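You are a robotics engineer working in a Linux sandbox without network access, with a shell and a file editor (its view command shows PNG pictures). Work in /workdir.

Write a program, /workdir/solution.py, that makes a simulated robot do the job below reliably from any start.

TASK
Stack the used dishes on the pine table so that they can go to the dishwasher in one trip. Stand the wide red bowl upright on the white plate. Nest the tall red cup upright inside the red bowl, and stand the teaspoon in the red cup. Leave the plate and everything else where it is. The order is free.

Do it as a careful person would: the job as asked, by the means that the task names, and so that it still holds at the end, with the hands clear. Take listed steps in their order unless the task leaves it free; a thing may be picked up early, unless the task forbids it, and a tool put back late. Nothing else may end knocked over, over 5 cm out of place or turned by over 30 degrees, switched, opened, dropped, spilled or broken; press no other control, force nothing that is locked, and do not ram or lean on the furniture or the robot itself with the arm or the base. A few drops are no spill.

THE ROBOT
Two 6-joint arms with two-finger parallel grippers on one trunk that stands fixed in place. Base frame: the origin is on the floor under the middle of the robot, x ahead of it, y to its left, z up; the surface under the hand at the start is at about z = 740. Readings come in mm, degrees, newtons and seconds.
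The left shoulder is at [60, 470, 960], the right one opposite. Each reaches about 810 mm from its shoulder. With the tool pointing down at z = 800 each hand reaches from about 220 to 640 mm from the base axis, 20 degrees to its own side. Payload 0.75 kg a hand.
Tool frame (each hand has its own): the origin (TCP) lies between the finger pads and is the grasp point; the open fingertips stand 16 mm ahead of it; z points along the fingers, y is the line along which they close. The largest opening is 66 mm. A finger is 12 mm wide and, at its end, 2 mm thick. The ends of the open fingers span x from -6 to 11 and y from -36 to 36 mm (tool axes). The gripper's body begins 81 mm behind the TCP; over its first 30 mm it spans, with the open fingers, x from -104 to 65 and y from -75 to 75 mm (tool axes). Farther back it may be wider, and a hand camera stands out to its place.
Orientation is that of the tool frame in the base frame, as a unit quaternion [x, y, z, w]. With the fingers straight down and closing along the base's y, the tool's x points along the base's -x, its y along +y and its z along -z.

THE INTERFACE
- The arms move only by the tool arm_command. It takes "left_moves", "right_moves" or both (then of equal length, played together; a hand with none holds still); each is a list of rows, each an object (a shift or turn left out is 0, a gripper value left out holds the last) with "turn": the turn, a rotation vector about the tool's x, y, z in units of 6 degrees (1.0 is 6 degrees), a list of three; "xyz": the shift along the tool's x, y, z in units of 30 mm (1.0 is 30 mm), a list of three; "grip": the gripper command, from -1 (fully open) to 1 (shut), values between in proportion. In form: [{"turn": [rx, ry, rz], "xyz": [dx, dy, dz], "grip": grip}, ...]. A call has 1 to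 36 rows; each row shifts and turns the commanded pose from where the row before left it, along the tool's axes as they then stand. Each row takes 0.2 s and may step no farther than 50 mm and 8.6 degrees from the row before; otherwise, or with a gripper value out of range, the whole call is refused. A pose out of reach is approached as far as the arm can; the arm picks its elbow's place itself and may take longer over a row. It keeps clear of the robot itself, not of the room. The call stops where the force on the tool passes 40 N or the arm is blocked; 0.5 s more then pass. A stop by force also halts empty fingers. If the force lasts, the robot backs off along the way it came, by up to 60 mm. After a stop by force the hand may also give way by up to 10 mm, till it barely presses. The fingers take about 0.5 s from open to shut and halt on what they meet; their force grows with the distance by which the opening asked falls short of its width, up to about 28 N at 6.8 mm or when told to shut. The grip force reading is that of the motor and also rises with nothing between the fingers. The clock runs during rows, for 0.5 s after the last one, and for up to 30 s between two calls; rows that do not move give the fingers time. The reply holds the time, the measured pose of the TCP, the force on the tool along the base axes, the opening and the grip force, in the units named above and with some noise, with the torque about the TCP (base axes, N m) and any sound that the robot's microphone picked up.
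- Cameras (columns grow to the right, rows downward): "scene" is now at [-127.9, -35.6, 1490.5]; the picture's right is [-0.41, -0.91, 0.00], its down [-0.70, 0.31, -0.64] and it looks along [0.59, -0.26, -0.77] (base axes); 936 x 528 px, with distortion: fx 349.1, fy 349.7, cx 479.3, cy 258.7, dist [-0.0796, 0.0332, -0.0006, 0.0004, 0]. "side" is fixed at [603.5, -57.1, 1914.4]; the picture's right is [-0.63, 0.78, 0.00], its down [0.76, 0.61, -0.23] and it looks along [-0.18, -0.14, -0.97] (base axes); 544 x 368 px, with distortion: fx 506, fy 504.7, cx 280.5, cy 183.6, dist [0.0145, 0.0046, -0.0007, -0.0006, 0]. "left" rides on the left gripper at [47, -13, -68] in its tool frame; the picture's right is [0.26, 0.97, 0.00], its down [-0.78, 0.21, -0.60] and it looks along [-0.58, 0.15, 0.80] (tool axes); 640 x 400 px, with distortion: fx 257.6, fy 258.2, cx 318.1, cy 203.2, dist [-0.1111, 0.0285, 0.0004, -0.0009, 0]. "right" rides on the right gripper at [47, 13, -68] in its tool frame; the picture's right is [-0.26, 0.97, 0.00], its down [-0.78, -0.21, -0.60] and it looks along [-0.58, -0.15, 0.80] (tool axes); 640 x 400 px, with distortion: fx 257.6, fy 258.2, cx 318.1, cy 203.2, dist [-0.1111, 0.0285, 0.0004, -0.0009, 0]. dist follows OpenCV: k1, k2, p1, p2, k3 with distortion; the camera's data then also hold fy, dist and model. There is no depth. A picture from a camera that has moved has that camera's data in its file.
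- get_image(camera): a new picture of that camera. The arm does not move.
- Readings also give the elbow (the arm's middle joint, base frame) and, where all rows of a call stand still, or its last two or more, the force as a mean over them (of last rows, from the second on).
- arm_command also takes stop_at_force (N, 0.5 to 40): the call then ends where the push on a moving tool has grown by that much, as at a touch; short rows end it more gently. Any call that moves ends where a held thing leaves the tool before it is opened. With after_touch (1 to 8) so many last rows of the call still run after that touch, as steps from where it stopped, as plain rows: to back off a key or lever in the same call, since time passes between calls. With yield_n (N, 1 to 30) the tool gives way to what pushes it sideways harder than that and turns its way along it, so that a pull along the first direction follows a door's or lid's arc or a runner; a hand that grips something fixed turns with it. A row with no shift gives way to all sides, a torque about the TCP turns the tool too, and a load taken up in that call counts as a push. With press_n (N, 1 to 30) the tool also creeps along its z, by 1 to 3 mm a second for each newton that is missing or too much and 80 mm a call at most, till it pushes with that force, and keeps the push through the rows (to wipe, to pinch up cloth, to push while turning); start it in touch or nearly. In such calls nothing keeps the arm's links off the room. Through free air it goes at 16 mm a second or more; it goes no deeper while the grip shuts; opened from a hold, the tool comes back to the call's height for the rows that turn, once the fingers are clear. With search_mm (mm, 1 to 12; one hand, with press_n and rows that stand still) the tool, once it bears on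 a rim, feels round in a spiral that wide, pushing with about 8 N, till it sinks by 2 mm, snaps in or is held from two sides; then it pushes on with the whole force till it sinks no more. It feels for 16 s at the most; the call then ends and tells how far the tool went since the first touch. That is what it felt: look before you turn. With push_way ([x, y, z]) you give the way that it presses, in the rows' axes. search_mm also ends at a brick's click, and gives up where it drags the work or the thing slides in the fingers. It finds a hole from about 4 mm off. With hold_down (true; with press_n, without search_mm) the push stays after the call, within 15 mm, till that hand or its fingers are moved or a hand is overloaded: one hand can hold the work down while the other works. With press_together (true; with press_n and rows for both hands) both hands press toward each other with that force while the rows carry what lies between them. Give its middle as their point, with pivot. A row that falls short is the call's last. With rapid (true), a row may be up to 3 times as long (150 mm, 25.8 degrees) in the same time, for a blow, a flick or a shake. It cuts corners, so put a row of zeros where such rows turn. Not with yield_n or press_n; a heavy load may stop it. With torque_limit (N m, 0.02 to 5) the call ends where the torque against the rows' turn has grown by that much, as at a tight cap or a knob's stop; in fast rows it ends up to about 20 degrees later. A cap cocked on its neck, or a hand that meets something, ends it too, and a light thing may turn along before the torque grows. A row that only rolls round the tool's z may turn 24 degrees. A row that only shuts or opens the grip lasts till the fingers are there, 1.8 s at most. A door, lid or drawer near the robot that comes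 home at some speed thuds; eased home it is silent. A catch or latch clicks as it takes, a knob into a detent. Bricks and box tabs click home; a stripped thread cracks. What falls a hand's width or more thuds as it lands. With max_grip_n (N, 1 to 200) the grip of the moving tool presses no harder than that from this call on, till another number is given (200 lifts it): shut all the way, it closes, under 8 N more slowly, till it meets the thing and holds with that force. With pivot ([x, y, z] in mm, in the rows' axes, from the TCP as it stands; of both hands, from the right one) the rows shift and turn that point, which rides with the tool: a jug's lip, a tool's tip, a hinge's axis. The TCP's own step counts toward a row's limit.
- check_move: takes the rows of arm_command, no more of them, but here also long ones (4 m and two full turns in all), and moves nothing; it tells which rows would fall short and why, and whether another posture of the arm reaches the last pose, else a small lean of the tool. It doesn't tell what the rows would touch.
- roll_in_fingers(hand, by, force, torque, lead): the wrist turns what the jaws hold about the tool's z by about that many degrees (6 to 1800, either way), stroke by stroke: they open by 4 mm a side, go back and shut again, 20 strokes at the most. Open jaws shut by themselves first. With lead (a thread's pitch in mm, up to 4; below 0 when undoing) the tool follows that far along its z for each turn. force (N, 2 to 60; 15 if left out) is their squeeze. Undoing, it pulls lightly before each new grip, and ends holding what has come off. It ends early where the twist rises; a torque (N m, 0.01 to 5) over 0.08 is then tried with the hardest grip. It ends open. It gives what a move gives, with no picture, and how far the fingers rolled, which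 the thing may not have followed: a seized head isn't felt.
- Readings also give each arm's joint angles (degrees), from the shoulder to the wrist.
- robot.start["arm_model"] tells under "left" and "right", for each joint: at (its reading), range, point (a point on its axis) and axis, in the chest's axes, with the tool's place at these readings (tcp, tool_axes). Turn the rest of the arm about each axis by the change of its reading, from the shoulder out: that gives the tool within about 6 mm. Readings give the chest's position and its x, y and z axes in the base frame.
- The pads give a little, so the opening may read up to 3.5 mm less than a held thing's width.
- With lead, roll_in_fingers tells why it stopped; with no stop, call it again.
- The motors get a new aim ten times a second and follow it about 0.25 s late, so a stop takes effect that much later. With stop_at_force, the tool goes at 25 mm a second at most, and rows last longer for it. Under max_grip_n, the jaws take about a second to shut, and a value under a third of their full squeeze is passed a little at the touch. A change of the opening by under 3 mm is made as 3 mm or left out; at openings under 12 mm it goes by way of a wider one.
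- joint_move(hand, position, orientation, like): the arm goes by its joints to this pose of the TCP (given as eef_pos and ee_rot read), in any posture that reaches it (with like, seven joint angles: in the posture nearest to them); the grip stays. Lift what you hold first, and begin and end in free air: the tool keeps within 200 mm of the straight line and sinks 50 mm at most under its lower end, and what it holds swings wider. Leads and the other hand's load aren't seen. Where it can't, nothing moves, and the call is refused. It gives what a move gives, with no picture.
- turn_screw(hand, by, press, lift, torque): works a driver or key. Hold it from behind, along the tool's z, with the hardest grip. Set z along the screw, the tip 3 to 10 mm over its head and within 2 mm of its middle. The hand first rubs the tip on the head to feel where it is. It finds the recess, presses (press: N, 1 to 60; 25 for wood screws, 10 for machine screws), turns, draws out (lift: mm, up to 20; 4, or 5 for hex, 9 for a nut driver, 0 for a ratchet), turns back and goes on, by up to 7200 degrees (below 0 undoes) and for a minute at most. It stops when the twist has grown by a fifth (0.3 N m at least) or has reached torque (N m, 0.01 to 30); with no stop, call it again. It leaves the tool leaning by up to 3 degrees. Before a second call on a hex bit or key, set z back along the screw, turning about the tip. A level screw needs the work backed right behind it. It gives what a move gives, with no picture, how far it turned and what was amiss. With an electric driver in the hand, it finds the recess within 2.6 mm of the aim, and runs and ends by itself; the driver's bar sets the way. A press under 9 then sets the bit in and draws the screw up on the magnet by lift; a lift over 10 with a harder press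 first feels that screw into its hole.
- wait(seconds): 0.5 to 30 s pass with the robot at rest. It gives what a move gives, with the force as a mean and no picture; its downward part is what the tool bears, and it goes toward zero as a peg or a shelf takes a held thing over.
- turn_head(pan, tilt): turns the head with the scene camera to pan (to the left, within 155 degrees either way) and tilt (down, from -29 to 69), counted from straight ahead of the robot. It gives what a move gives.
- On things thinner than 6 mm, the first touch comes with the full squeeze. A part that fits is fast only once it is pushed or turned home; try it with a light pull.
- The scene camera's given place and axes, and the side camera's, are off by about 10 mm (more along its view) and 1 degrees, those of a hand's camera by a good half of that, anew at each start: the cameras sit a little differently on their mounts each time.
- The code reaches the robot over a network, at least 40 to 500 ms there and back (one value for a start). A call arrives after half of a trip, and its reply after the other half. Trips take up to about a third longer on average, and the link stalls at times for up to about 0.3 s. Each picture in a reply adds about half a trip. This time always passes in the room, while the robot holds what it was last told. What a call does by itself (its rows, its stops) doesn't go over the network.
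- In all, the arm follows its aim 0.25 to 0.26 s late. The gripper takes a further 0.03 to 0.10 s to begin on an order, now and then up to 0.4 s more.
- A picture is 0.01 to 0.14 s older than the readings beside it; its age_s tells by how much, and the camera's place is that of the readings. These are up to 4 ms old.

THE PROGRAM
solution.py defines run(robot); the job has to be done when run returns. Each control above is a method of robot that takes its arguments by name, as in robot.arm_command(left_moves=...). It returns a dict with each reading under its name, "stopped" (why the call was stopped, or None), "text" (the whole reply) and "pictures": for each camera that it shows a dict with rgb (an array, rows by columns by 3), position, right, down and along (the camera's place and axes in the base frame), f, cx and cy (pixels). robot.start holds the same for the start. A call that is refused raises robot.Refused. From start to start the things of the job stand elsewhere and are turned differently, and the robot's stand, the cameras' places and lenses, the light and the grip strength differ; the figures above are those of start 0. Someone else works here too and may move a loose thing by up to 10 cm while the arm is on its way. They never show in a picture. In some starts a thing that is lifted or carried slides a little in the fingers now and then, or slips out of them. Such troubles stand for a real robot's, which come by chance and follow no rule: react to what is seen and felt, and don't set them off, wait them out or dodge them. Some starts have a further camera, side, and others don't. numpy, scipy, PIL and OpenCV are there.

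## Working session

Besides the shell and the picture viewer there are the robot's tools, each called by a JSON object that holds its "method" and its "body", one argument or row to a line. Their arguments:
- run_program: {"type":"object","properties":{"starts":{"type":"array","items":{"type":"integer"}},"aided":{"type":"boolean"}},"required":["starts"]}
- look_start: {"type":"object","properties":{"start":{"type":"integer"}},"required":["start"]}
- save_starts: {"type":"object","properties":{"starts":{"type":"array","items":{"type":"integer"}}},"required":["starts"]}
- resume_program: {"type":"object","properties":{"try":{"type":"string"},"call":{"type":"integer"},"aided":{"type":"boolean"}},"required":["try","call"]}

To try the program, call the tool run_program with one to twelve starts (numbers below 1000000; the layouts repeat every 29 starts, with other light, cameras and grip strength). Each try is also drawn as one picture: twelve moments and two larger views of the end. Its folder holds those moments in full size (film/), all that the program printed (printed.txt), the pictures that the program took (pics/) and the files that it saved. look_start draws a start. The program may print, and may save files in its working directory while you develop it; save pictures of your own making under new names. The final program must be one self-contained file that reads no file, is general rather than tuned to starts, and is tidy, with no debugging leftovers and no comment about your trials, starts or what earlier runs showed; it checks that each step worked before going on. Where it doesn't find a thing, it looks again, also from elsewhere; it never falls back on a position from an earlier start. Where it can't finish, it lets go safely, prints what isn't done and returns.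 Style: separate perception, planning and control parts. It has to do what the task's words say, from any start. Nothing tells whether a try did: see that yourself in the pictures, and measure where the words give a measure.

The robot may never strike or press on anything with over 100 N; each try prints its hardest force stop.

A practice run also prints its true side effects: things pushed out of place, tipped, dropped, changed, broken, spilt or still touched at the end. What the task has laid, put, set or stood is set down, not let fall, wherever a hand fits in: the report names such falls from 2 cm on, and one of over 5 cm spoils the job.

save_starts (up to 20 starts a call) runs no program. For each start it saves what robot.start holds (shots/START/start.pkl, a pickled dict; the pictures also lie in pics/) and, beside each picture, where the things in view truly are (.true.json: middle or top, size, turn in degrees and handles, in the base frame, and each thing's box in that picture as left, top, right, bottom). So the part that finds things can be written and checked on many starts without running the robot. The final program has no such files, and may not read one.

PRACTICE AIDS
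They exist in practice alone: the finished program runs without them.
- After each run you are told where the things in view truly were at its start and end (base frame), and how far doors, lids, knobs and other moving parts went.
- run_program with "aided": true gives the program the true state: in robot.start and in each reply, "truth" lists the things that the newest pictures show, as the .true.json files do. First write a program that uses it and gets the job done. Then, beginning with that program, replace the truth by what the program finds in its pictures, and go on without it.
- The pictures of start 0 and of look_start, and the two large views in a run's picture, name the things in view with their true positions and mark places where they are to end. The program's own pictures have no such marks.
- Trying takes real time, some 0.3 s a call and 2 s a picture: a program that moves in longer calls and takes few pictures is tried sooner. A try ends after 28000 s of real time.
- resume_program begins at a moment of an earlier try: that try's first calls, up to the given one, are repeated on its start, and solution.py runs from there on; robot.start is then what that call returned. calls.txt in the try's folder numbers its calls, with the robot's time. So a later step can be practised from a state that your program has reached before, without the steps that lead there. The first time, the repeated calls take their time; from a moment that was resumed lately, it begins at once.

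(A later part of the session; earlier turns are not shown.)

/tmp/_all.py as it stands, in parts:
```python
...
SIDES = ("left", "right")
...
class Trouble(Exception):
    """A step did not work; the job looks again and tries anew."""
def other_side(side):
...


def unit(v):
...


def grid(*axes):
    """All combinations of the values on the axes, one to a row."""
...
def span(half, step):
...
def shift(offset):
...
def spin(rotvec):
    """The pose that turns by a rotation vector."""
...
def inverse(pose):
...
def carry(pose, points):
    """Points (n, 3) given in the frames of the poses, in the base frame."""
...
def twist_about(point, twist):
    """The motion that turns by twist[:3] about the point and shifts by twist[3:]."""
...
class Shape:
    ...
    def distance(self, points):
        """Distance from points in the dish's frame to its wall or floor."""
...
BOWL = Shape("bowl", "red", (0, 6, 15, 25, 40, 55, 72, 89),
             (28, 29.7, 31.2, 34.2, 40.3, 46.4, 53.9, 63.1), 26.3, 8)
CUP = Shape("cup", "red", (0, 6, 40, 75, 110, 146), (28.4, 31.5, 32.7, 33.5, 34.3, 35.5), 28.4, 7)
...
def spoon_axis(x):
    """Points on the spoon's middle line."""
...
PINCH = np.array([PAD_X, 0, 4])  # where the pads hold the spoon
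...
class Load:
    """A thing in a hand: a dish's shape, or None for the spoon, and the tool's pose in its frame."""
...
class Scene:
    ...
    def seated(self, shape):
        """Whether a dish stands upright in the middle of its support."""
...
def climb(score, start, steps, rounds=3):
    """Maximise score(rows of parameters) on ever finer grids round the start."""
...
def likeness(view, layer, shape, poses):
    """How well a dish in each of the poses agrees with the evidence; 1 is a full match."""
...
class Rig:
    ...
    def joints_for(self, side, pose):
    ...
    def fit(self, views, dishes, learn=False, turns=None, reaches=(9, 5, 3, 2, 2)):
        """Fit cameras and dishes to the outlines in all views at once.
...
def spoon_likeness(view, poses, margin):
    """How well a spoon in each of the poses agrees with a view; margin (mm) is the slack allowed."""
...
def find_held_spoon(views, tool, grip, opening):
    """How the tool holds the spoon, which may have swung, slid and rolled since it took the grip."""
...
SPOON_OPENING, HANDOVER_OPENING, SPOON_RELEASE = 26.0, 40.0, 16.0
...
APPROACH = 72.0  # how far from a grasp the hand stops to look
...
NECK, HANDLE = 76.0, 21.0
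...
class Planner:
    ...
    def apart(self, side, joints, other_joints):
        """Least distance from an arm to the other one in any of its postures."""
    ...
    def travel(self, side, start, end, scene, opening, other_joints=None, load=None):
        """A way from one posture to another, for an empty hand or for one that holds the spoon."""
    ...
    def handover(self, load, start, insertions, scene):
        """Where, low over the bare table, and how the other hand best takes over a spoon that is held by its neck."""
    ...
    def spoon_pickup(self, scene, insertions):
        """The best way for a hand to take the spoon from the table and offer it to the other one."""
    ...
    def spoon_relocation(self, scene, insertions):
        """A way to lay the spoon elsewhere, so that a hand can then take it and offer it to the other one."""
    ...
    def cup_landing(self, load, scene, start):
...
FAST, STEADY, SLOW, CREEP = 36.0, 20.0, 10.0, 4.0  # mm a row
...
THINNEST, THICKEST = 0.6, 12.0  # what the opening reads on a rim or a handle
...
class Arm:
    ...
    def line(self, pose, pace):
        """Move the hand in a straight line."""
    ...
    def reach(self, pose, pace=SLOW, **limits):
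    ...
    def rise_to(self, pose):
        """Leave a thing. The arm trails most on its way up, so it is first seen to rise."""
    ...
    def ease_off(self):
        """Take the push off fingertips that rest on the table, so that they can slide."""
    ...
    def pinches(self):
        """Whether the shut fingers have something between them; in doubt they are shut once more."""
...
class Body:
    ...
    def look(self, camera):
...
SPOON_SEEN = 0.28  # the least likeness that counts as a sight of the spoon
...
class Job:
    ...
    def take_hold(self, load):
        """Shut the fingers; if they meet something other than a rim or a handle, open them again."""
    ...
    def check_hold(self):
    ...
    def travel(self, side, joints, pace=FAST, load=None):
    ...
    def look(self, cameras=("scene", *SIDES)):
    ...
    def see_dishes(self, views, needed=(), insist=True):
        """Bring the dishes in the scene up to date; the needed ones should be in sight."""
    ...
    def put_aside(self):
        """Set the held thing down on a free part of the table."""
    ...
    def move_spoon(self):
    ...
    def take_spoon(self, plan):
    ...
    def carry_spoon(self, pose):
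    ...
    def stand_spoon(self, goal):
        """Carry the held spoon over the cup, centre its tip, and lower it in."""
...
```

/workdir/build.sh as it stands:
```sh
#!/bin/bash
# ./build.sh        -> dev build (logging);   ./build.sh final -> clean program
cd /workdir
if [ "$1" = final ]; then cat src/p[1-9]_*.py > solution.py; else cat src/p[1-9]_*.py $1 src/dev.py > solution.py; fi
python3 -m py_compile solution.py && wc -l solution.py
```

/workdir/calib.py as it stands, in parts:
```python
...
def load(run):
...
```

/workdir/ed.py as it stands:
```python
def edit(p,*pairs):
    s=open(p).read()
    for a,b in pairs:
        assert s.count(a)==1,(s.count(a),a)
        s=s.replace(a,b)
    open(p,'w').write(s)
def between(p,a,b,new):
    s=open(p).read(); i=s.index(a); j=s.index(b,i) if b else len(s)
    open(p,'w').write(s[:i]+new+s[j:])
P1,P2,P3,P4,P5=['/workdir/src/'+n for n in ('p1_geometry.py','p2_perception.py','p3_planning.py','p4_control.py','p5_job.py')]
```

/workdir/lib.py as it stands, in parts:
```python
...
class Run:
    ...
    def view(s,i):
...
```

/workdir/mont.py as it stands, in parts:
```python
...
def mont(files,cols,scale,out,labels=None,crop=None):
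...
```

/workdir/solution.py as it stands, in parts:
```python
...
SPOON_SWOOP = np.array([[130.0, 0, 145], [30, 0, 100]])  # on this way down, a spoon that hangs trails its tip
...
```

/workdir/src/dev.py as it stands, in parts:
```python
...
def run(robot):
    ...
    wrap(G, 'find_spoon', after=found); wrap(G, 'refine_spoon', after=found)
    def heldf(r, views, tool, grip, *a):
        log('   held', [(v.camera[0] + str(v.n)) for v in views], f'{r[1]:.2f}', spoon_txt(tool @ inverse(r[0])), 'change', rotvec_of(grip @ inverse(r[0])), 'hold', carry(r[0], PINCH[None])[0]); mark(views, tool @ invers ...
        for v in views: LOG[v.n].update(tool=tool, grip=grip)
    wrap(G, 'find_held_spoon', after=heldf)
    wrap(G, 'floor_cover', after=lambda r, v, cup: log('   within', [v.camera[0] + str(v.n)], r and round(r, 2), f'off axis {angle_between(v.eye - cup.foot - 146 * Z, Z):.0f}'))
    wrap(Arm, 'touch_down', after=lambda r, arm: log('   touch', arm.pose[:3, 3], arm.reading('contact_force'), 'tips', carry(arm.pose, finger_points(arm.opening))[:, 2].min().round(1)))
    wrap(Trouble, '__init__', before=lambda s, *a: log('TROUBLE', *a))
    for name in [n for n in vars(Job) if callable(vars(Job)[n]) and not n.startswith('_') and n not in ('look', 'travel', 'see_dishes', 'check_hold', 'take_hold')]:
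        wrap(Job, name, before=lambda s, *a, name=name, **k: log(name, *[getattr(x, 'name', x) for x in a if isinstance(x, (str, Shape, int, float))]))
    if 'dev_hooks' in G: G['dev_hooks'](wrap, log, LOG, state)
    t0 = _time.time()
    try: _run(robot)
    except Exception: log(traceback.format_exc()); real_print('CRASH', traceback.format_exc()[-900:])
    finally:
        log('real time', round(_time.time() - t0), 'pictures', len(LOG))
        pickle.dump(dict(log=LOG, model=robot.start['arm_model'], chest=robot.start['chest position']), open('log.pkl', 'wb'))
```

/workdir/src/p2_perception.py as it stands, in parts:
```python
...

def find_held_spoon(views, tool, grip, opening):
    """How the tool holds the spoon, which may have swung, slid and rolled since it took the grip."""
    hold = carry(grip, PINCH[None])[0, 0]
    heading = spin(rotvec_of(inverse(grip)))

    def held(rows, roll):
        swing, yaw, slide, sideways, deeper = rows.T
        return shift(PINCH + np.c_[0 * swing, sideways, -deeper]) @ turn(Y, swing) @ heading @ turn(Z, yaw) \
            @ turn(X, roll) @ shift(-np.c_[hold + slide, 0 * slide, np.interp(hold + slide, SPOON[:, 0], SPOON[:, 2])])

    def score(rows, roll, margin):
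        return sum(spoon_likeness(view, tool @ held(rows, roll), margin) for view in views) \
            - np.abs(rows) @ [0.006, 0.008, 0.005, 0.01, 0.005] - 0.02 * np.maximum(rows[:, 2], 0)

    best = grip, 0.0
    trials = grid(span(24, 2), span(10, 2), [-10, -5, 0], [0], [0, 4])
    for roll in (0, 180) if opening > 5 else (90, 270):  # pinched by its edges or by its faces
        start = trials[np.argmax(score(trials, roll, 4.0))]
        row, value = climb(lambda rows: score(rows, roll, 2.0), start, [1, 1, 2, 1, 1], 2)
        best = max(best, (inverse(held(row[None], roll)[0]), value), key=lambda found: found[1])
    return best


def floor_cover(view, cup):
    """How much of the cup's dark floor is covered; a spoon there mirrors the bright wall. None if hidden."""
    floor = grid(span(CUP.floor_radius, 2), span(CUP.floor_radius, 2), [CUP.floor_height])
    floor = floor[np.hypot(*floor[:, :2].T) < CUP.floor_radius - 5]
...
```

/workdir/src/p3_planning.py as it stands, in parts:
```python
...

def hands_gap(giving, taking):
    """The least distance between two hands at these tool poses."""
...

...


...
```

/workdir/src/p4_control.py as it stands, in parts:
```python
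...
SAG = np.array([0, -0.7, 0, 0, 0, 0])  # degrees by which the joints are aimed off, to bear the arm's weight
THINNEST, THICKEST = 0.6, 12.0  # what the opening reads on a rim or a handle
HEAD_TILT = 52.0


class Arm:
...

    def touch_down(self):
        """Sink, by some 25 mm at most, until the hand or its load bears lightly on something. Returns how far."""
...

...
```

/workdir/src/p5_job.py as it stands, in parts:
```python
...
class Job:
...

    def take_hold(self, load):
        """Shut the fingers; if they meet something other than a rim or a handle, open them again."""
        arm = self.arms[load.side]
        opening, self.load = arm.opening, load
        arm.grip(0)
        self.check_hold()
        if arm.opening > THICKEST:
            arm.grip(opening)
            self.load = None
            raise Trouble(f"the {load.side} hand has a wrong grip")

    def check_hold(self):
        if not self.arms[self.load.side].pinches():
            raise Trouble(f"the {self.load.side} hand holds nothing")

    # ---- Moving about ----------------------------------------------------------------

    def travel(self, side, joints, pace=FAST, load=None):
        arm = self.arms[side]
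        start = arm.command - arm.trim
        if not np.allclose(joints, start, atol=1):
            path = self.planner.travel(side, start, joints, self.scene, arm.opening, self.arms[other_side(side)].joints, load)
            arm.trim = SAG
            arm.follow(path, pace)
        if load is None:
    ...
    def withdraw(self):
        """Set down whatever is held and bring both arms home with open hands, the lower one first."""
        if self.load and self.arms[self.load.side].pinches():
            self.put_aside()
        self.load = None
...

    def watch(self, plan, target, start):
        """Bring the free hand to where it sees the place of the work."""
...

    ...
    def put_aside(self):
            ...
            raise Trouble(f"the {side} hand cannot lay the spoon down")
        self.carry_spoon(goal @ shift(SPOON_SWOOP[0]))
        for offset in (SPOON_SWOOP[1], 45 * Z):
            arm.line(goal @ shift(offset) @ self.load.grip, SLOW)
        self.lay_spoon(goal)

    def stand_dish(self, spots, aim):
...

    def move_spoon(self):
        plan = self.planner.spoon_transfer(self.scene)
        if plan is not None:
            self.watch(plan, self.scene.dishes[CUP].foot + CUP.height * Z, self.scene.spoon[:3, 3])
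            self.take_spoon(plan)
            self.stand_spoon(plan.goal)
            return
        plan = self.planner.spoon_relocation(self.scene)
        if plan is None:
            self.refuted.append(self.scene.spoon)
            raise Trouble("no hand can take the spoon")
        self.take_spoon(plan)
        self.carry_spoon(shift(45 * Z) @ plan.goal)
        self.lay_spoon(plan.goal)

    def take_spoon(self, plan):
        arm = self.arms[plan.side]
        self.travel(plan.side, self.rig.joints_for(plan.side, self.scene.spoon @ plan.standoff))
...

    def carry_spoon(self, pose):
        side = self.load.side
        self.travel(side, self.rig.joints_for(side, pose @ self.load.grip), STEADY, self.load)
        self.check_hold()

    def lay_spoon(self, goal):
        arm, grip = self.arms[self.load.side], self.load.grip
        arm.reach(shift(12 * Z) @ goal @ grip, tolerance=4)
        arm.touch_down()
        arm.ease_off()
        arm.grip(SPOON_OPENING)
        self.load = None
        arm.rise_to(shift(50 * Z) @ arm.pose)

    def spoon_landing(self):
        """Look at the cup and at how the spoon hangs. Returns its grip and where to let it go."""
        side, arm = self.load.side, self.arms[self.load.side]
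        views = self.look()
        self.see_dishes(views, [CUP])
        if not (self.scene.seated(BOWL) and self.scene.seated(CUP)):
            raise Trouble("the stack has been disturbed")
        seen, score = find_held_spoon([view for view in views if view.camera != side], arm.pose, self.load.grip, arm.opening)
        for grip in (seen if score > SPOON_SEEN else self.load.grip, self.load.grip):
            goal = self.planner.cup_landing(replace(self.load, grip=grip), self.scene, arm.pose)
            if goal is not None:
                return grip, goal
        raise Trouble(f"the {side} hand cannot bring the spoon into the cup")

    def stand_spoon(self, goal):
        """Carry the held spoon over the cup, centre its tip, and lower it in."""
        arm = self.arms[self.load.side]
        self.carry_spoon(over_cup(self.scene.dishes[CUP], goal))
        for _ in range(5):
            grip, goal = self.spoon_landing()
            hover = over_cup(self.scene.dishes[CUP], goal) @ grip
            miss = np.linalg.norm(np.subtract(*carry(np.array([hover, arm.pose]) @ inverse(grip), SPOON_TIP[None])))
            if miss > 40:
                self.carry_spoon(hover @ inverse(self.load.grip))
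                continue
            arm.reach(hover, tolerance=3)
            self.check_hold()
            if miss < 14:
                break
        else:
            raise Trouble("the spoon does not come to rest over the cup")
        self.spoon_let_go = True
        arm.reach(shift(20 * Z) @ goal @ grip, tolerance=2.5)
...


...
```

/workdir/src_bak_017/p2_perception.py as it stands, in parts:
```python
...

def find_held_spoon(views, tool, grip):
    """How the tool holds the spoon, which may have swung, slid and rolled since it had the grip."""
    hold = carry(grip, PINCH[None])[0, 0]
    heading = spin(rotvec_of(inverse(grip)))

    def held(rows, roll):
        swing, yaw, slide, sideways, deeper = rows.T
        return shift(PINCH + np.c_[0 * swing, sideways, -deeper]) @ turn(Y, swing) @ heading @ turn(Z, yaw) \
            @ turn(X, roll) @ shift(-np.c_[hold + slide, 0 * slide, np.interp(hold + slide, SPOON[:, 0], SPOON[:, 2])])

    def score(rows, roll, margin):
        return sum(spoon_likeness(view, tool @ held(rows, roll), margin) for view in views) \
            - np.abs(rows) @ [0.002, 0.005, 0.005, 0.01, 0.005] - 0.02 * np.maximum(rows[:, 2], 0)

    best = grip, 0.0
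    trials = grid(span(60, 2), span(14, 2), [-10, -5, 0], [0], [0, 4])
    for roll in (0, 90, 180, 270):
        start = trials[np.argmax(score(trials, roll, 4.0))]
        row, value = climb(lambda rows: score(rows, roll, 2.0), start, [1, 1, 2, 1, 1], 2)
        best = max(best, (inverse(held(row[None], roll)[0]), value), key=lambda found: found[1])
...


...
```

```bash
cd /workdir && python3 - <<'E'
from ed import *
between(P2,'def find_held_spoon(','def floor_cover','''def find_held_spoon(views, tool, grip):
    """How the tool holds the spoon, which may have swung and slid between the pads, and its likeness."""
    along = inverse(grip)[:3, 0]
    across = unit(np.cross(along, Y))

    def held(rows):
        """From its turns in and out of the pads' plane, and its shifts along, across and out of it."""
        return shift(PINCH) @ spin(rows[:, :2] @ [Y, across]) @ shift(rows[:, 2:] @ [along, across, Y] - PINCH) @ inverse(grip)

    def score(margin):
        return lambda rows: sum(spoon_likeness(view, tool @ held(rows), margin) for view in views) \\
            - np.abs(rows) @ [0.006, 0.012, 0.008, 0.012, 0.015]

    trials = grid(span(24, 2), span(8, 2), span(15, 5), span(4, 4), [0])
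    row, value = climb(score(2.0), trials[np.argmax(score(4.0)(trials))], [1, 1, 2, 1.5, 1], 2)
    return inverse(held(row[None])[0]), value


''')
edit(P3,('''def hands_gap(''','''def rolled(grip, angle):
    """A grip on the neck after the spoon has rolled between the pads."""
    return twist_about(spoon_axis(NECK), np.r_[angle * X, 0, 0, 0]) @ grip


def hands_gap('''))
edit(P4,('''    def touch_down(self):''','''    def back_off(self):
        """Open the hand and draw it back along its fingers."""
        self.grip(max(HANDOVER_OPENING, self.opening))
        self.reach(self.pose @ shift(-12 * Z), tolerance=7)
        self.line(self.aim @ shift((12 - APPROACH) * Z), STEADY)

    def touch_down(self):'''),
('THINNEST, THICKEST = 0.6, 12.0  # what the opening reads on a rim or a handle\n','THINNEST, THICKEST = 0.6, 12.0  # what the opening reads on a rim or a handle\nEDGEWISE = 3.4  # it reads more on the edges of the spoon, and less on its faces\n'))
edit(P5,('''        """Set down whatever is held and bring both arms home with open hands, the lower one first."""
''','''        """Set down whatever is held and bring both arms home with open hands, the lower one first."""
        self.part_hands()
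'''),('''    def watch(self, plan, target, start):''','''    def part_hands(self):
        """If the hands are close together, draw back each one that holds nothing."""
        for side, arm in self.arms.items():
            if self.planner.apart(side, arm.joints, self.arms[other_side(side)].joints) < 25:
                if not (self.load and self.load.side == side):
                    arm.back_off()

    def watch(self, plan, target, start):'''),
('''        self.carry_spoon(goal @ shift(SPOON_SWOOP[0]))
        for offset in (SPOON_SWOOP[1], 45 * Z):
            arm.line(goal @ shift(offset) @ self.load.grip, SLOW)
        self.lay_spoon(goal)
''','''        self.lay_spoon(goal)
'''))
between(P5,'    def move_spoon(self):','    def take_spoon(','''    def move_spoon(self):
        insertions = {side: self.planner.insertions(side, self.scene) for side in SIDES}
        plan = self.planner.spoon_pickup(self.scene, insertions)
        if plan is not None:
            self.take_spoon(plan)
            onward = self.hand_over(insertions[other_side(plan.side)])
            self.watch(onward, self.scene.dishes[CUP].foot + CUP.height * Z, self.scene.dishes[CUP].foot + 240 * Z)
            self.stand_spoon(onward.goal)
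            return
        plan = self.planner.spoon_relocation(self.scene, insertions)
        if plan is None:
            self.refuted.append(self.scene.spoon)
            raise Trouble("no hand can take the spoon")
        self.take_spoon(plan)
        self.lay_spoon(plan.goal)

''')
between(P5,'    def carry_spoon(self, pose):','    def stand_spoon(','''    def carry_spoon(self, pose):
        side = self.load.side
        self.travel(side, self.rig.joints_for(side, pose @ self.load.grip), STEADY, self.load)
        self.check_hold()

    def lay_spoon(self, goal):
        arm, grip = self.arms[self.load.side], self.load.grip
        self.carry_spoon(shift(45 * Z) @ goal)
        arm.reach(shift(12 * Z) @ goal @ grip, tolerance=4)
        arm.touch_down()
        arm.ease_off()
        arm.grip(SPOON_OPENING)
        self.load = None
        arm.rise_to(shift(50 * Z) @ arm.pose)

    def see_spoon(self, views, grips):
        """The way in which the hand is seen to hold the spoon, given the likely ways."""
        seen, score = max((find_held_spoon(views, self.arms[self.load.side].pose, grip) for grip in grips), key=lambda fit: fit[1])
        return seen if score > SPOON_SEEN else grips[0]

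    def hand_over(self, insertions):
        """Pass the spoon to the other hand, which takes it by the handle. Returns that hand's plan."""
        giver, taker = self.arms[self.load.side], self.arms[other_side(self.load.side)]
        grips = [self.load.grip] if giver.opening > EDGEWISE else [rolled(self.load.grip, angle) for angle in (90, -90)]
        self.load.grip = grips[0]
        pose, plan = self.planner.handover(self.load, giver.pose @ inverse(self.load.grip), insertions, self.scene)
        if plan is None:
            raise Trouble("the spoon cannot be handed over")
        self.carry_spoon(pose)
        taker.grip(HANDOVER_OPENING)
        self.travel(taker.side, self.rig.joints_for(taker.side, giver.pose @ inverse(self.load.grip) @ plan.standoff))
        self.check_hold()
        self.load.grip = self.see_spoon(self.look(), grips)
        pose = giver.pose @ inverse(self.load.grip)
        taker.reach(pose @ plan.standoff, tolerance=4)
        taker.reach(pose @ plan.grip, tolerance=2.5)
        self.look()
        taker.grip(0)
        if not (taker.pinches() and taker.opening < THICKEST):
            raise Trouble(f"the {taker.side} hand has missed the handle")
        self.load = Load(taker.side, None, inverse(pose) @ taker.pose)
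        giver.back_off()
        self.look()
        self.check_hold()
        return plan

    def spoon_landing(self):
        """Look at the cup and at how the spoon hangs. Returns its grip and where to let it go."""
        side, arm = self.load.side, self.arms[self.load.side]
        views = self.look()
        self.see_dishes(views, [CUP])
        if not (self.scene.seated(BOWL) and self.scene.seated(CUP)):
            raise Trouble("the stack has been disturbed")
        for grip in (self.see_spoon([view for view in views if view.camera != side], [self.load.grip]), self.load.grip):
            goal = self.planner.cup_landing(replace(self.load, grip=grip), self.scene, arm.pose)
            if goal is not None:
                return grip, goal
        raise Trouble(f"the {side} hand cannot bring the spoon into the cup")

''')
E
./build.sh; grep -n "move_spoon" runs/023_start108/out.txt runs/023_start103/out.txt | head; head -c 600 runs/023_start108/calls.txt
```

```text
2120 solution.py
runs/023_start108/out.txt:117:[ 141.8] move_spoon
runs/023_start108/out.txt:149:[ 178.5] move_spoon
runs/023_start108/out.txt:200:[ 275.1] move_spoon
runs/023_start108/out.txt:231:[ 338.7] move_spoon
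runs/023_start108/out.txt:259:[ 395.5] move_spoon
runs/023_start108/out.txt:284:[ 441.9] move_spoon
runs/023_start108/out.txt:312:[ 496.1] move_spoon
runs/023_start108/out.txt:337:[ 542.2] move_spoon
runs/023_start108/out.txt:368:[ 601.7] move_spoon
runs/023_start108/out.txt:396:[ 656.7] move_spoon
1 3.1 s arm_command
2 6.2 s arm_command
3 7.3 s turn_head
4 7.5 s get_image
5 8.1 s get_image
6 12.4 s arm_command
7 12.5 s get_image
8 15.3 s arm_command
9 15.4 s get_image
10 18.3 s arm_command
11 18.5 s get_image
12 22.8 s arm_command
13 22.9 s get_image
14 26.0 s arm_command
15 26.2 s get_image
16 29.6 s arm_command
17 29.8 s get_image
18 30.1 s get_image
19 30.4 s get_image
20 33.5 s arm_command
21 36.4 s arm_command
22 36.5 s get_image
23 36.8 s get_image
24 38.7 s arm_command
25 39.6 s arm_command
26 40.4 s arm_command
27 41.3 s arm_command
28 43.5 s arm_command
29 44.4 s arm_command
30
```

```bash
cd /workdir && awk '$2>138 && $2<144' runs/023_start108/calls.txt
```

```text
112 138.1 s arm_command
113 139.1 s arm_command
114 141.8 s arm_command
115 142.0 s get_image
116 142.3 s get_image
117 142.5 s get_image
```

{"method": "resume_program", "body": {
  "try": "023_start108",
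  "call": 114,
  "aided": true
}}

```text
start 108: the program ran to its end; ended at 1224 s after 450 calls; force stops 0; side effects: table spoon on the floor; picture: runs/024_start108/film.png
truly, at the start (base frame, mm): red bowl middle [511.0, 194.0, 785.0], turned 97.0 degrees; side plate middle [308.0, -82.0, 750.0], turned 92.0 degrees; red cup middle [530.0, -212.0, 813.0], turned -180.0 degrees; teaspoon middle [372.0, 199.0, 747.0], turned 109.0 degrees
truly, at the end (base frame, mm): red bowl middle [310.0, -86.0, 791.0], turned 98.0 degrees; side plate middle [308.0, -82.0, 750.0], turned 92.0 degrees; red cup middle [310.0, -86.0, 840.0], turned -170.0 degrees; teaspoon middle [-59.0, 486.0, 7.0], turned -171.0 degrees
Trying again: the left hand holds nothing
Trying again: no hand can take the spoon
Trying again: no hand can take the spoon
Trying again: no hand can take the spoon
Trying again: no hand can take the spoon
Trying again: no hand can take the spoon
Trying again: no hand can take the spoon
Trying again: no hand can take the spoon
Trying again: no hand can take the spoon
Trying again: no hand can take the spoon
Trying again: no hand can take the spoon
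Trying again: no hand can take the spoon
Trying again: no hand can take the spoon
Trying again: no hand can take the spoon
Trying again: no hand can take the spoon
Trying again: no hand can take the spoon
Trying again: no hand can take the spoon
Trying again: no hand can take the spoon
Trying again: no hand can take the spoon
Trying again: no hand can take the spoon
Not done: standing the spoon in the cup.
```

```bash
cd /workdir && sed -n '/move_spoon/,$p' runs/024_start108/out.txt | cut -c1-220 | head -50
```

```text
[ 169.4] move_spoon
[ 169.4] take_spoon
[ 178.2]       l pace36 at [377.3 207.3 816.4] off [ 6.7  4.5 15.4] 2.0deg F [-3.1, 4.5, 4.4] w 65.6
[ 178.2]    spoon ['l12'] 0.50 [372.8 194.1 747. ] yaw 108 z 742 err[ 0.8 -4.9  0. ] T(109.0, 0, [740.0, 754.0])
[ 178.2]    spoon ['l12'] 0.39 [380.3 174.1 747. ] yaw -69 z 742 err[  8.3 -24.9   0. ] T(109.0, 0, [740.0, 754.0])
[ 179.5]    left grip 40 -> 39.7 0.1 [376.4 206.5 815. ] F [-6.9, 7.2, 3.0]
[ 181.0]       l pace10 at [379.4 205.7 790. ] off [ 9.7  2.2 20. ] 2.4deg F [3.0, -2.8, 6.1] w 39.7
[ 182.0]       l pace10 at [373.1 206.9 773.5] off [3.4 3.3 3.5] 0.7deg F [2.2, -1.3, 5.2] w 39.7
[ 182.9]       l pace10 at [370.4 203.8 771.7] off [0.8 0.3 1.7] 0.4deg F [3.9, -1.8, 6.1] w 39.7
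[ 182.9]    spoon ['l13'] 0.54 [373.1 193.6 747. ] yaw 108 z 742 err[ 1.1 -5.4  0. ] T(109.0, 0, [740.0, 754.0])
[ 184.2]    left grip 26.0 -> 25.7 0.2 [369.4 203.2 771. ] F [0.5, -2.2, 6.3]
[ 185.0]       l pace10 at [367.6 204.7 763.5] off [-2.5  1.6 -0.5] 0.5deg F [-2.3, 2.4, 5.3] w 25.7
[ 187.2]    touch [368.3 204.4 756.7] [-5.6, 4.8, 14.7] tips 740.6
[ 188.3]       l pace4 at [368.3 204.4 756.7] off [-1.8  1.3 -2.5] 0.4deg F [-4.8, 4.0, 6.1] w 25.4
[ 189.3]    left grip 0 -> 0.0 29.5 [368.6 204.8 756.7] F [-6.0, 6.4, 3.9]
[ 190.2]    left grip 0 -> 0.0 28.2 [368.6 204.8 756.7] F [-6.1, 6.0, 3.9]
[ 190.2] TROUBLE the left hand holds nothing
[ 190.2] PRINT Trying again: the left hand holds nothing
[ 190.2] withdraw
[ 190.2] part_hands
[ 191.0]    left grip 0 -> 0.0 29.0 [368.7 204.7 756.4] F [-6.0, 4.5, 4.0]
[ 197.3]       l pace36 at [ 321.9  421.2 1104.3] off [-3.2  0.7  8. ] 1.3deg F [5.0, -0.7, -4.1] w 0.0
[ 199.4]    left grip 66.0 -> 65.9 0.1 [ 322.7  421.1 1098.7] F [-0.4, 2.5, 3.4]
[ 199.4] survey
[ 199.4] other_views
[ 199.4]    fit ['s14', 'l15', 'r16'] L  | plate [308.5 -87.4 740. ] t0.0 108/113 err[ 0.5 -5.4 -0. ] T0 | bowl [309.5 -90.3 746.6] t0.8 198/239 err[ 0.  -4.6  0.1] T0 | cup [309.6 -90.5 767. ] t0.2 269/280 err[-0.5 -4.7
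[ 199.4] locate_spoon
[ 199.4] other_views
[ 199.4]    spoon ['s14', 'l15', 'r16'] 0.47 [ 247.6 -231.3  747. ] yaw -105 z 742 err[ 306.6 -717.3  740. ] T(-171.0, 5, [-1.0, 16.0])
[ 199.4] spoon_stands
[ 204.6]       r pace36 at [ 286.3  -91.9 1002.7] off [-1.7 -2.8  8.9] 1.5deg F [-7.4, -14.6, -3.0] w 65.6
[ 204.6]    fit ['s17', 'r18'] L  | plate [309.2 -87.  740. ] t0.0 111/113 err[ 1.2 -5.  -0. ] T0 | bowl [311.4 -90.9 746.6] t0.5 155/199 err[ 1.8 -4.7  0.1] T0 | cup [311.9 -90.6 767.3] t0.7 200/205 err[ 1.  -4.5  0.2] 
[ 208.5]       r pace36 at [ 320.3 -436.6 1094.4] off [0.6 2.4 5.3] 1.3deg F [12.0, 0.5, 6.1] w 65.6
[ 208.5]    within ['r18'] 0.0 off axis 7
[ 213.6]       l pace36 at [288.7 -62.8 989.2] off [-1.4  2.8 -1.3] 0.7deg F [-5.4, 17.0, -2.0] w 65.9
[ 213.6]    fit ['s19', 'l20'] L  | plate [309.  -87.1 740. ] t0.0 112/116 err[ 1.  -5.1 -0. ] T0 | bowl [311.  -89.6 746.2] t0.9 156/189 err[ 1.5 -4.1 -0.3] T0 | cup [311.7 -90.5 767.5] t0.6 203/207 err[ 0.9 -4.4  0.5] 
[ 219.2]       l pace36 at [ 330.6  420.8 1093.6] off [ 4.1 -1.2 -4. ] 0.8deg F [13.8, -0.1, 5.9] w 65.9
[ 219.2]    within ['l20'] 0.0 off axis 9
[ 223.1]       l pace36 at [284.6  21.4 996.2] off [-1.2  2.3  0.5] 0.7deg F [-7.5, 27.6, -8.1] w 65.9
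[ 227.3]       l pace36 at [ 328.4  421.6 1094.7] off [ 1.9 -0.3 -2.9] 1.0deg F [13.9, 1.1, 7.9] w 65.9
[ 227.3]    spoon ['s14', 'l15', 'r16', 'l21'] 0.49 [876.8 173.5 747. ] yaw 148 z 742 err[ 935.8 -312.5  740. ] T(-171.0, 0, [0.0, 14.0])
[ 232.1]       r pace36 at [ 285.7  -20.5 1003.1] off [-0.1 -1.4  7.4] 0.8deg F [-7.5, -26.9, -8.0] w 65.6
[ 236.3]       r pace36 at [ 319.1 -438.4 1092.9] off [-0.6  0.6  3.8] 0.9deg F [11.9, 0.3, 7.3] w 65.6
[ 236.3]    spoon ['s14', 'l15', 'r16', 'l21', 'r22'] 0.54 [876.8 173.5 747. ] yaw 149 z 742 err[ 935.8 -312.5  740. ] T(-171.0, 0, [0.0, 14.0])
[ 240.9]       l pace36 at [ 231.7  130.4 1031.8] off [ 0.9 -0.4 -1.8] 1.0deg F [3.8, -9.3, 5.5] w 65.9
[ 244.5]       l pace36 at [ 324.3  423.  1091. ] off [-2.3  1.1 -6.5] 1.1deg F [-1.8, -2.0, -10.0] w 65.9
[ 244.5]    spoon ['s14', 'l15', 'r16', 'l21', 'r22', 'l23'] 0.66 [890.5 186.2 747. ] yaw 162 z 742 err[ 949.5 -299.8  740. ] T(-171.0, 0, [0.0, 14.0])
[ 244.5] move_spoon
[ 244.5] TROUBLE no hand can take the spoon
[ 244.5] PRINT Trying again: no hand can take the spoon
```

View /workdir/runs/024_start108/film.png

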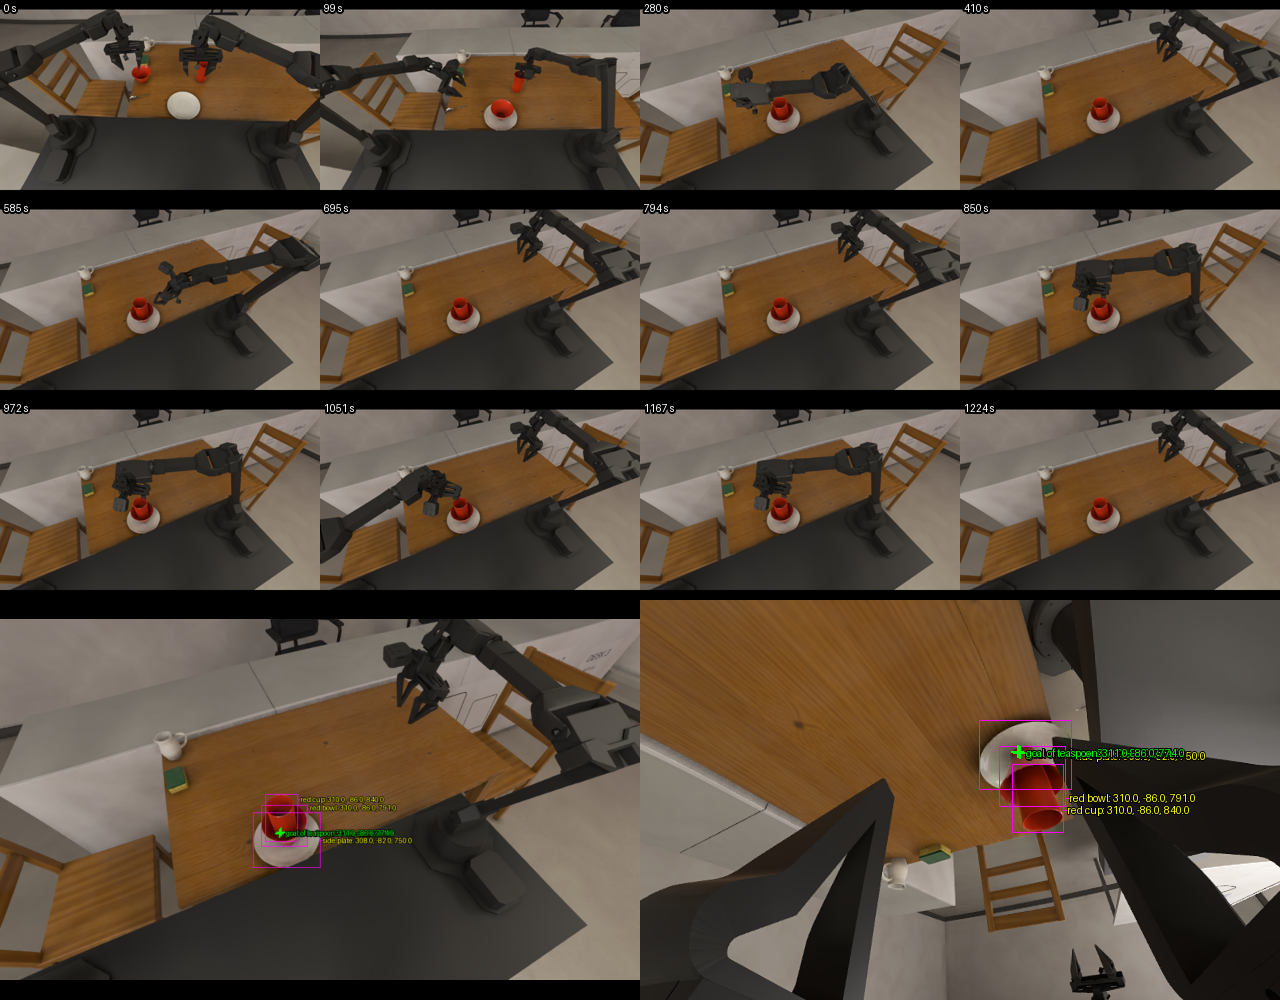

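```bash
cd /workdir && awk '$2>186 && $2<192' runs/024_start108/calls.txt; cat > solution.py <<'E'
import cv2, numpy as np
def run(robot):
    def snap(n):
        for c in ('left','scene'):
            r=robot.get_image(camera=c); cv2.imwrite(f'{n}_{c}.png',np.asarray(r['pictures'][c]['rgb'])[:,:,::-1])
        print(n,r['left_grip_width'],r['left_grip_force'],r['left_eef_pos'],[(t['centre'],t['yaw'],t['tilt'],t['foot_top_z']) for t in r['truth'] if t['name']=='teaspoon'])
    snap('a')
    robot.arm_command(left_moves=[{'xyz':[0,0,-.4]}]*7)
    snap('b')
    for k in range(3): r=robot.wait(seconds=.5); print(r['left_grip_width'],r['left_grip_force'])
    robot.arm_command(left_moves=[{'xyz':[0,0,.4]}]*5)
    r=robot.arm_command(left_moves=[{'grip':1-2*14/66}]); print(r['left_grip_width'],r['left_grip_force'])
    snap('c')
E
```

```text
147 187.2 s arm_command
148 188.3 s arm_command
149 189.3 s arm_command
150 190.2 s arm_command
151 191.0 s arm_command
```

{"method": "resume_program", "body": {
  "try": "024_start108",
  "call": 150,
  "aided": true
}}

```text
start 108: the program crashed; ended at 191 s after 2 calls; force stops 0; side effects: table spoon is still touched; picture: runs/025_start108/film.png
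truly, at the start (base frame, mm): red bowl middle [511.0, 194.0, 785.0], turned 97.0 degrees; side plate middle [308.0, -82.0, 750.0], turned 92.0 degrees; red cup middle [530.0, -212.0, 813.0], turned -180.0 degrees; teaspoon middle [372.0, 199.0, 747.0], turned 109.0 degrees
truly, at the end (base frame, mm): red bowl middle [310.0, -86.0, 791.0], turned 98.0 degrees; side plate middle [308.0, -82.0, 750.0], turned 92.0 degrees; red cup middle [310.0, -86.0, 840.0], turned -170.0 degrees; teaspoon middle [374.0, 198.0, 753.0], turned 100.0 degrees; sponge middle [705.0, 210.0, 756.0]
Traceback (most recent call last):
  File "solution.py", line 7, in run
    snap('a')
    ~~~~^^^^^
  File "solution.py", line 6, in snap
    print(n,r['left_grip_width'],r['left_grip_force'],r['left_eef_pos'],[(t['centre'],t['yaw'],t['tilt'],t['foot_top_z']) for t in r['truth'] if t['name']=='teaspoon'])
            ~^^^^^^^^^^^^^^^^^^^
KeyError: 'left_grip_width'
```

```bash
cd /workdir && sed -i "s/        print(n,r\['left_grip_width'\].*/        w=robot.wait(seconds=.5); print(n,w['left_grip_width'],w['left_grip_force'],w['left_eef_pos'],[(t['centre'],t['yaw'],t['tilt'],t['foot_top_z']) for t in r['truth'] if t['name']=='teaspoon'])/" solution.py
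```

```text
(no output)
```

{"method": "resume_program", "body": {
  "try": "024_start108",
  "call": 150,
  "aided": true
}}

```text
start 108: the program ran to its end; ended at 203 s after 15 calls; force stops 0; side effects: none; picture: runs/026_start108/film.png
truly, at the start (base frame, mm): red bowl middle [511.0, 194.0, 785.0], turned 97.0 degrees; side plate middle [308.0, -82.0, 750.0], turned 92.0 degrees; red cup middle [530.0, -212.0, 813.0], turned -180.0 degrees; teaspoon middle [372.0, 199.0, 747.0], turned 109.0 degrees
truly, at the end (base frame, mm): red bowl middle [310.0, -86.0, 791.0], turned 98.0 degrees; side plate middle [308.0, -82.0, 750.0], turned 92.0 degrees; red cup middle [310.0, -86.0, 840.0], turned -170.0 degrees; teaspoon middle [406.0, 185.0, 747.0], turned 75.0 degrees; sponge middle [705.0, 210.0, 756.0]
a 0.0 28.7 [368.4, 210.0, 755.2] [([374.0, 198.0, 753.0], 100.0, 88, [735.0, 771.0])]
b 0.0 28.7 [361.2, 211.6, 824.6] [([365.0, 198.0, 822.0], 99.0, 86, [802.0, 841.0])]
0.0 28.3
0.0 28.6
0.0 28.8
14.0 0.0
c 14.0 0.2 [366.3, 209.1, 780.9] [([406.0, 185.0, 747.0], 75.0, 5, [739.0, 755.0])]
```

```bash
cd /workdir && python3 - <<'E'
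import cv2
from mont import mont
d='runs/026_start108/'
ims=[cv2.imread(d+n+'_left.png') for n in 'abc']+[cv2.resize(cv2.imread(d+n+'_scene.png')[150:350,130:450],None,fx=2,fy=2) for n in 'abc']
mont(ims,3,1,'v/a.png',list('abcabc'))
E
```

```text
(no output)
```

View /workdir/v/a.png

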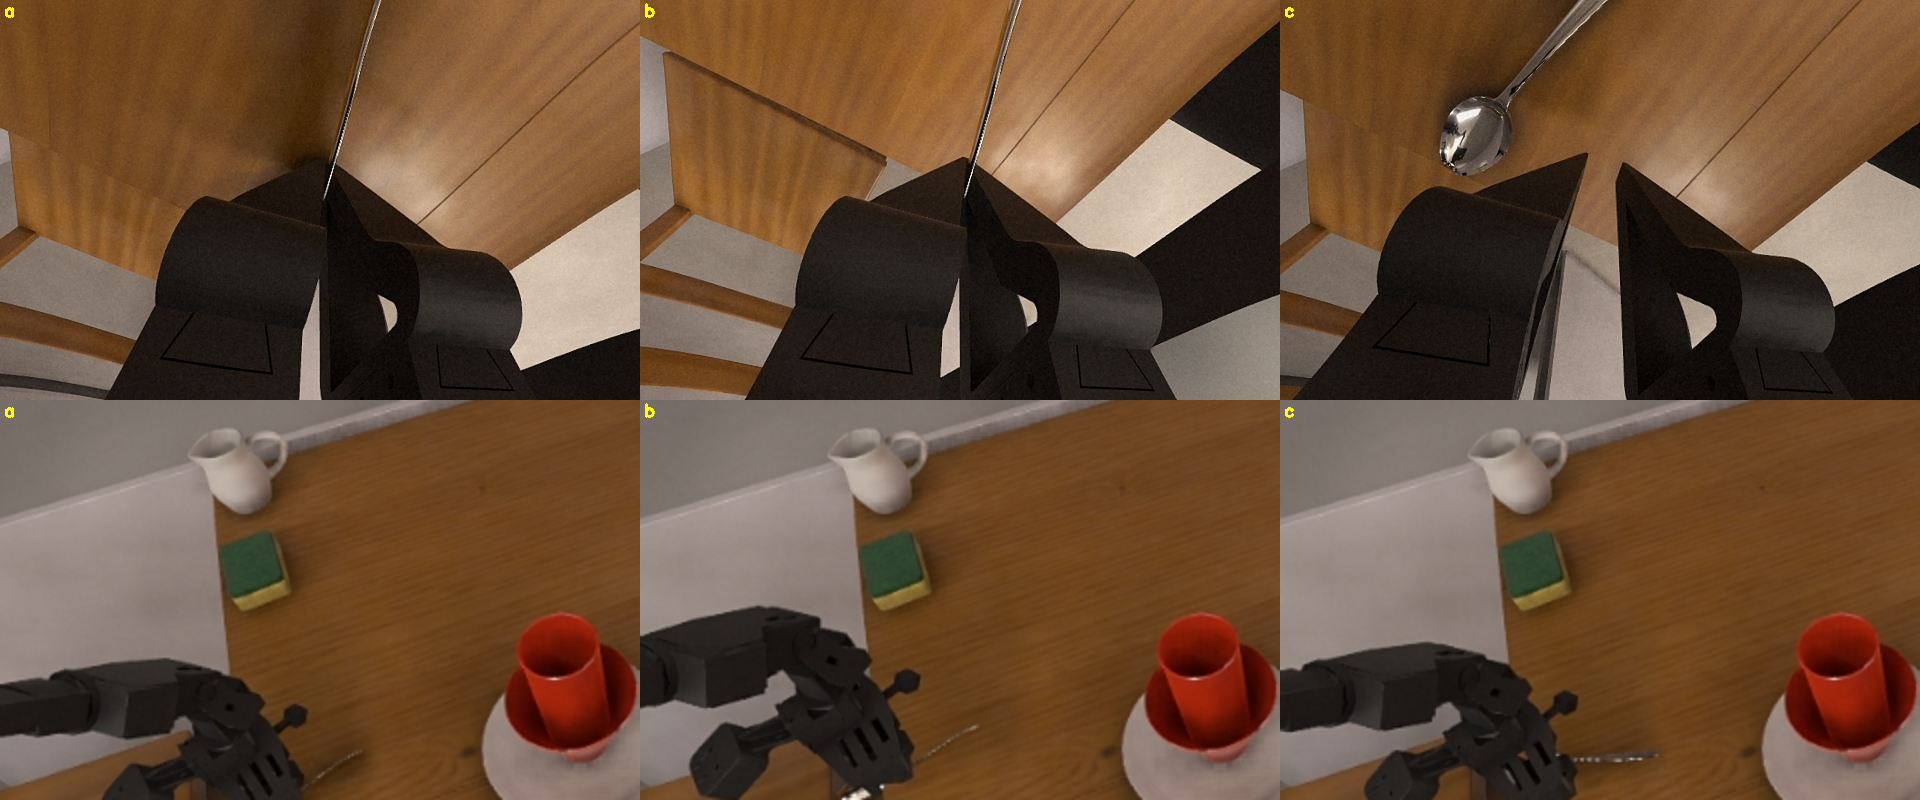

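```bash
cd /workdir
python3 - <<'E'
from ed import *
between(P5,'    def take_hold(self, load):','    # ---- Moving about','''    def take_hold(self, load):
        """Shut the fingers; unless they plainly meet a rim or a handle, open them again on the spot."""
        arm = self.arms[load.side]
        opening, self.load = arm.opening, load
        arm.grip(0)
        if not arm.pinches() or arm.opening > THICKEST:
            arm.grip(opening)
            self.load = None
            raise Trouble(f"the {load.side} hand has no good grip")

    def holds(self):
        """Whether the load is in the hand. A thin thing may sink into the pads, so in doubt the cameras decide."""
        shape, arm = self.load.shape, self.arms[self.load.side]
        if arm.pinches():
            return True
        if shape is None:
            return find_held_spoon(self.look(), arm.pose, self.load.grip)[1] > 2 * SPOON_SEEN
        return shape in self.see_dishes(self.look()) and shape.distance(carry(self.load.grip, PINCH[None]))[0] < 6

    def check_hold(self):
        if not self.holds():
            raise Trouble(f"the {self.load.side} hand has lost its load")

''')
edit(P5,('''        if self.load and self.arms[self.load.side].pinches():
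            self.put_aside()''','''        if self.load and (self.load.shape is None or self.holds()):  # the spoon may be there unseen
            self.put_aside()'''),
('''STEADY, self.load)
        self.check_hold()
''','''STEADY, self.load)
'''),
('''        self.carry_spoon(pose)
        taker.grip''','''        self.carry_spoon(pose)
        self.check_hold()
        taker.grip'''),
('''        for _ in range(5):
            grip, goal = self.spoon_landing()''','''        for _ in range(5):
            self.check_hold()
            grip, goal = self.spoon_landing()'''),
('''            arm.reach(hover, tolerance=3)
            self.check_hold()
            if miss < 14:
                break
        else:
            raise Trouble("the spoon does not come to rest over the cup")
''','''            arm.reach(hover, tolerance=3)
            if miss < 14:
                break
        else:
            raise Trouble("the spoon does not come to rest over the cup")
        self.check_hold()
'''))
E
sed -i "s/'check_hold', 'take_hold')/'check_hold', 'take_hold', 'holds', 'part_hands', 'see_spoon')/" src/dev.py
cat > src/x6.py <<'E'

ROUNDS = 5
E
./build.sh src/x6.py
```

```text
2131 solution.py
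```

{"method": "resume_program", "body": {
  "try": "023_start108",
  "call": 114,
  "aided": true
}}

```text
start 108: the program ran to its end; ended at 272 s after 100 calls; force stops 0; side effects: none; picture: runs/027_start108/film.png
truly, at the start (base frame, mm): red bowl middle [511.0, 194.0, 785.0], turned 97.0 degrees; side plate middle [308.0, -82.0, 750.0], turned 92.0 degrees; red cup middle [530.0, -212.0, 813.0], turned -180.0 degrees; teaspoon middle [372.0, 199.0, 747.0], turned 109.0 degrees
truly, at the end (base frame, mm): red bowl middle [310.0, -86.0, 791.0], turned 98.0 degrees; side plate middle [308.0, -82.0, 750.0], turned 92.0 degrees; red cup middle [310.0, -86.0, 840.0], turned -170.0 degrees; teaspoon middle [299.0, -77.0, 838.0], turned -56.0 degrees
Done: the bowl is on the plate, the cup in the bowl and the spoon in the cup.
```

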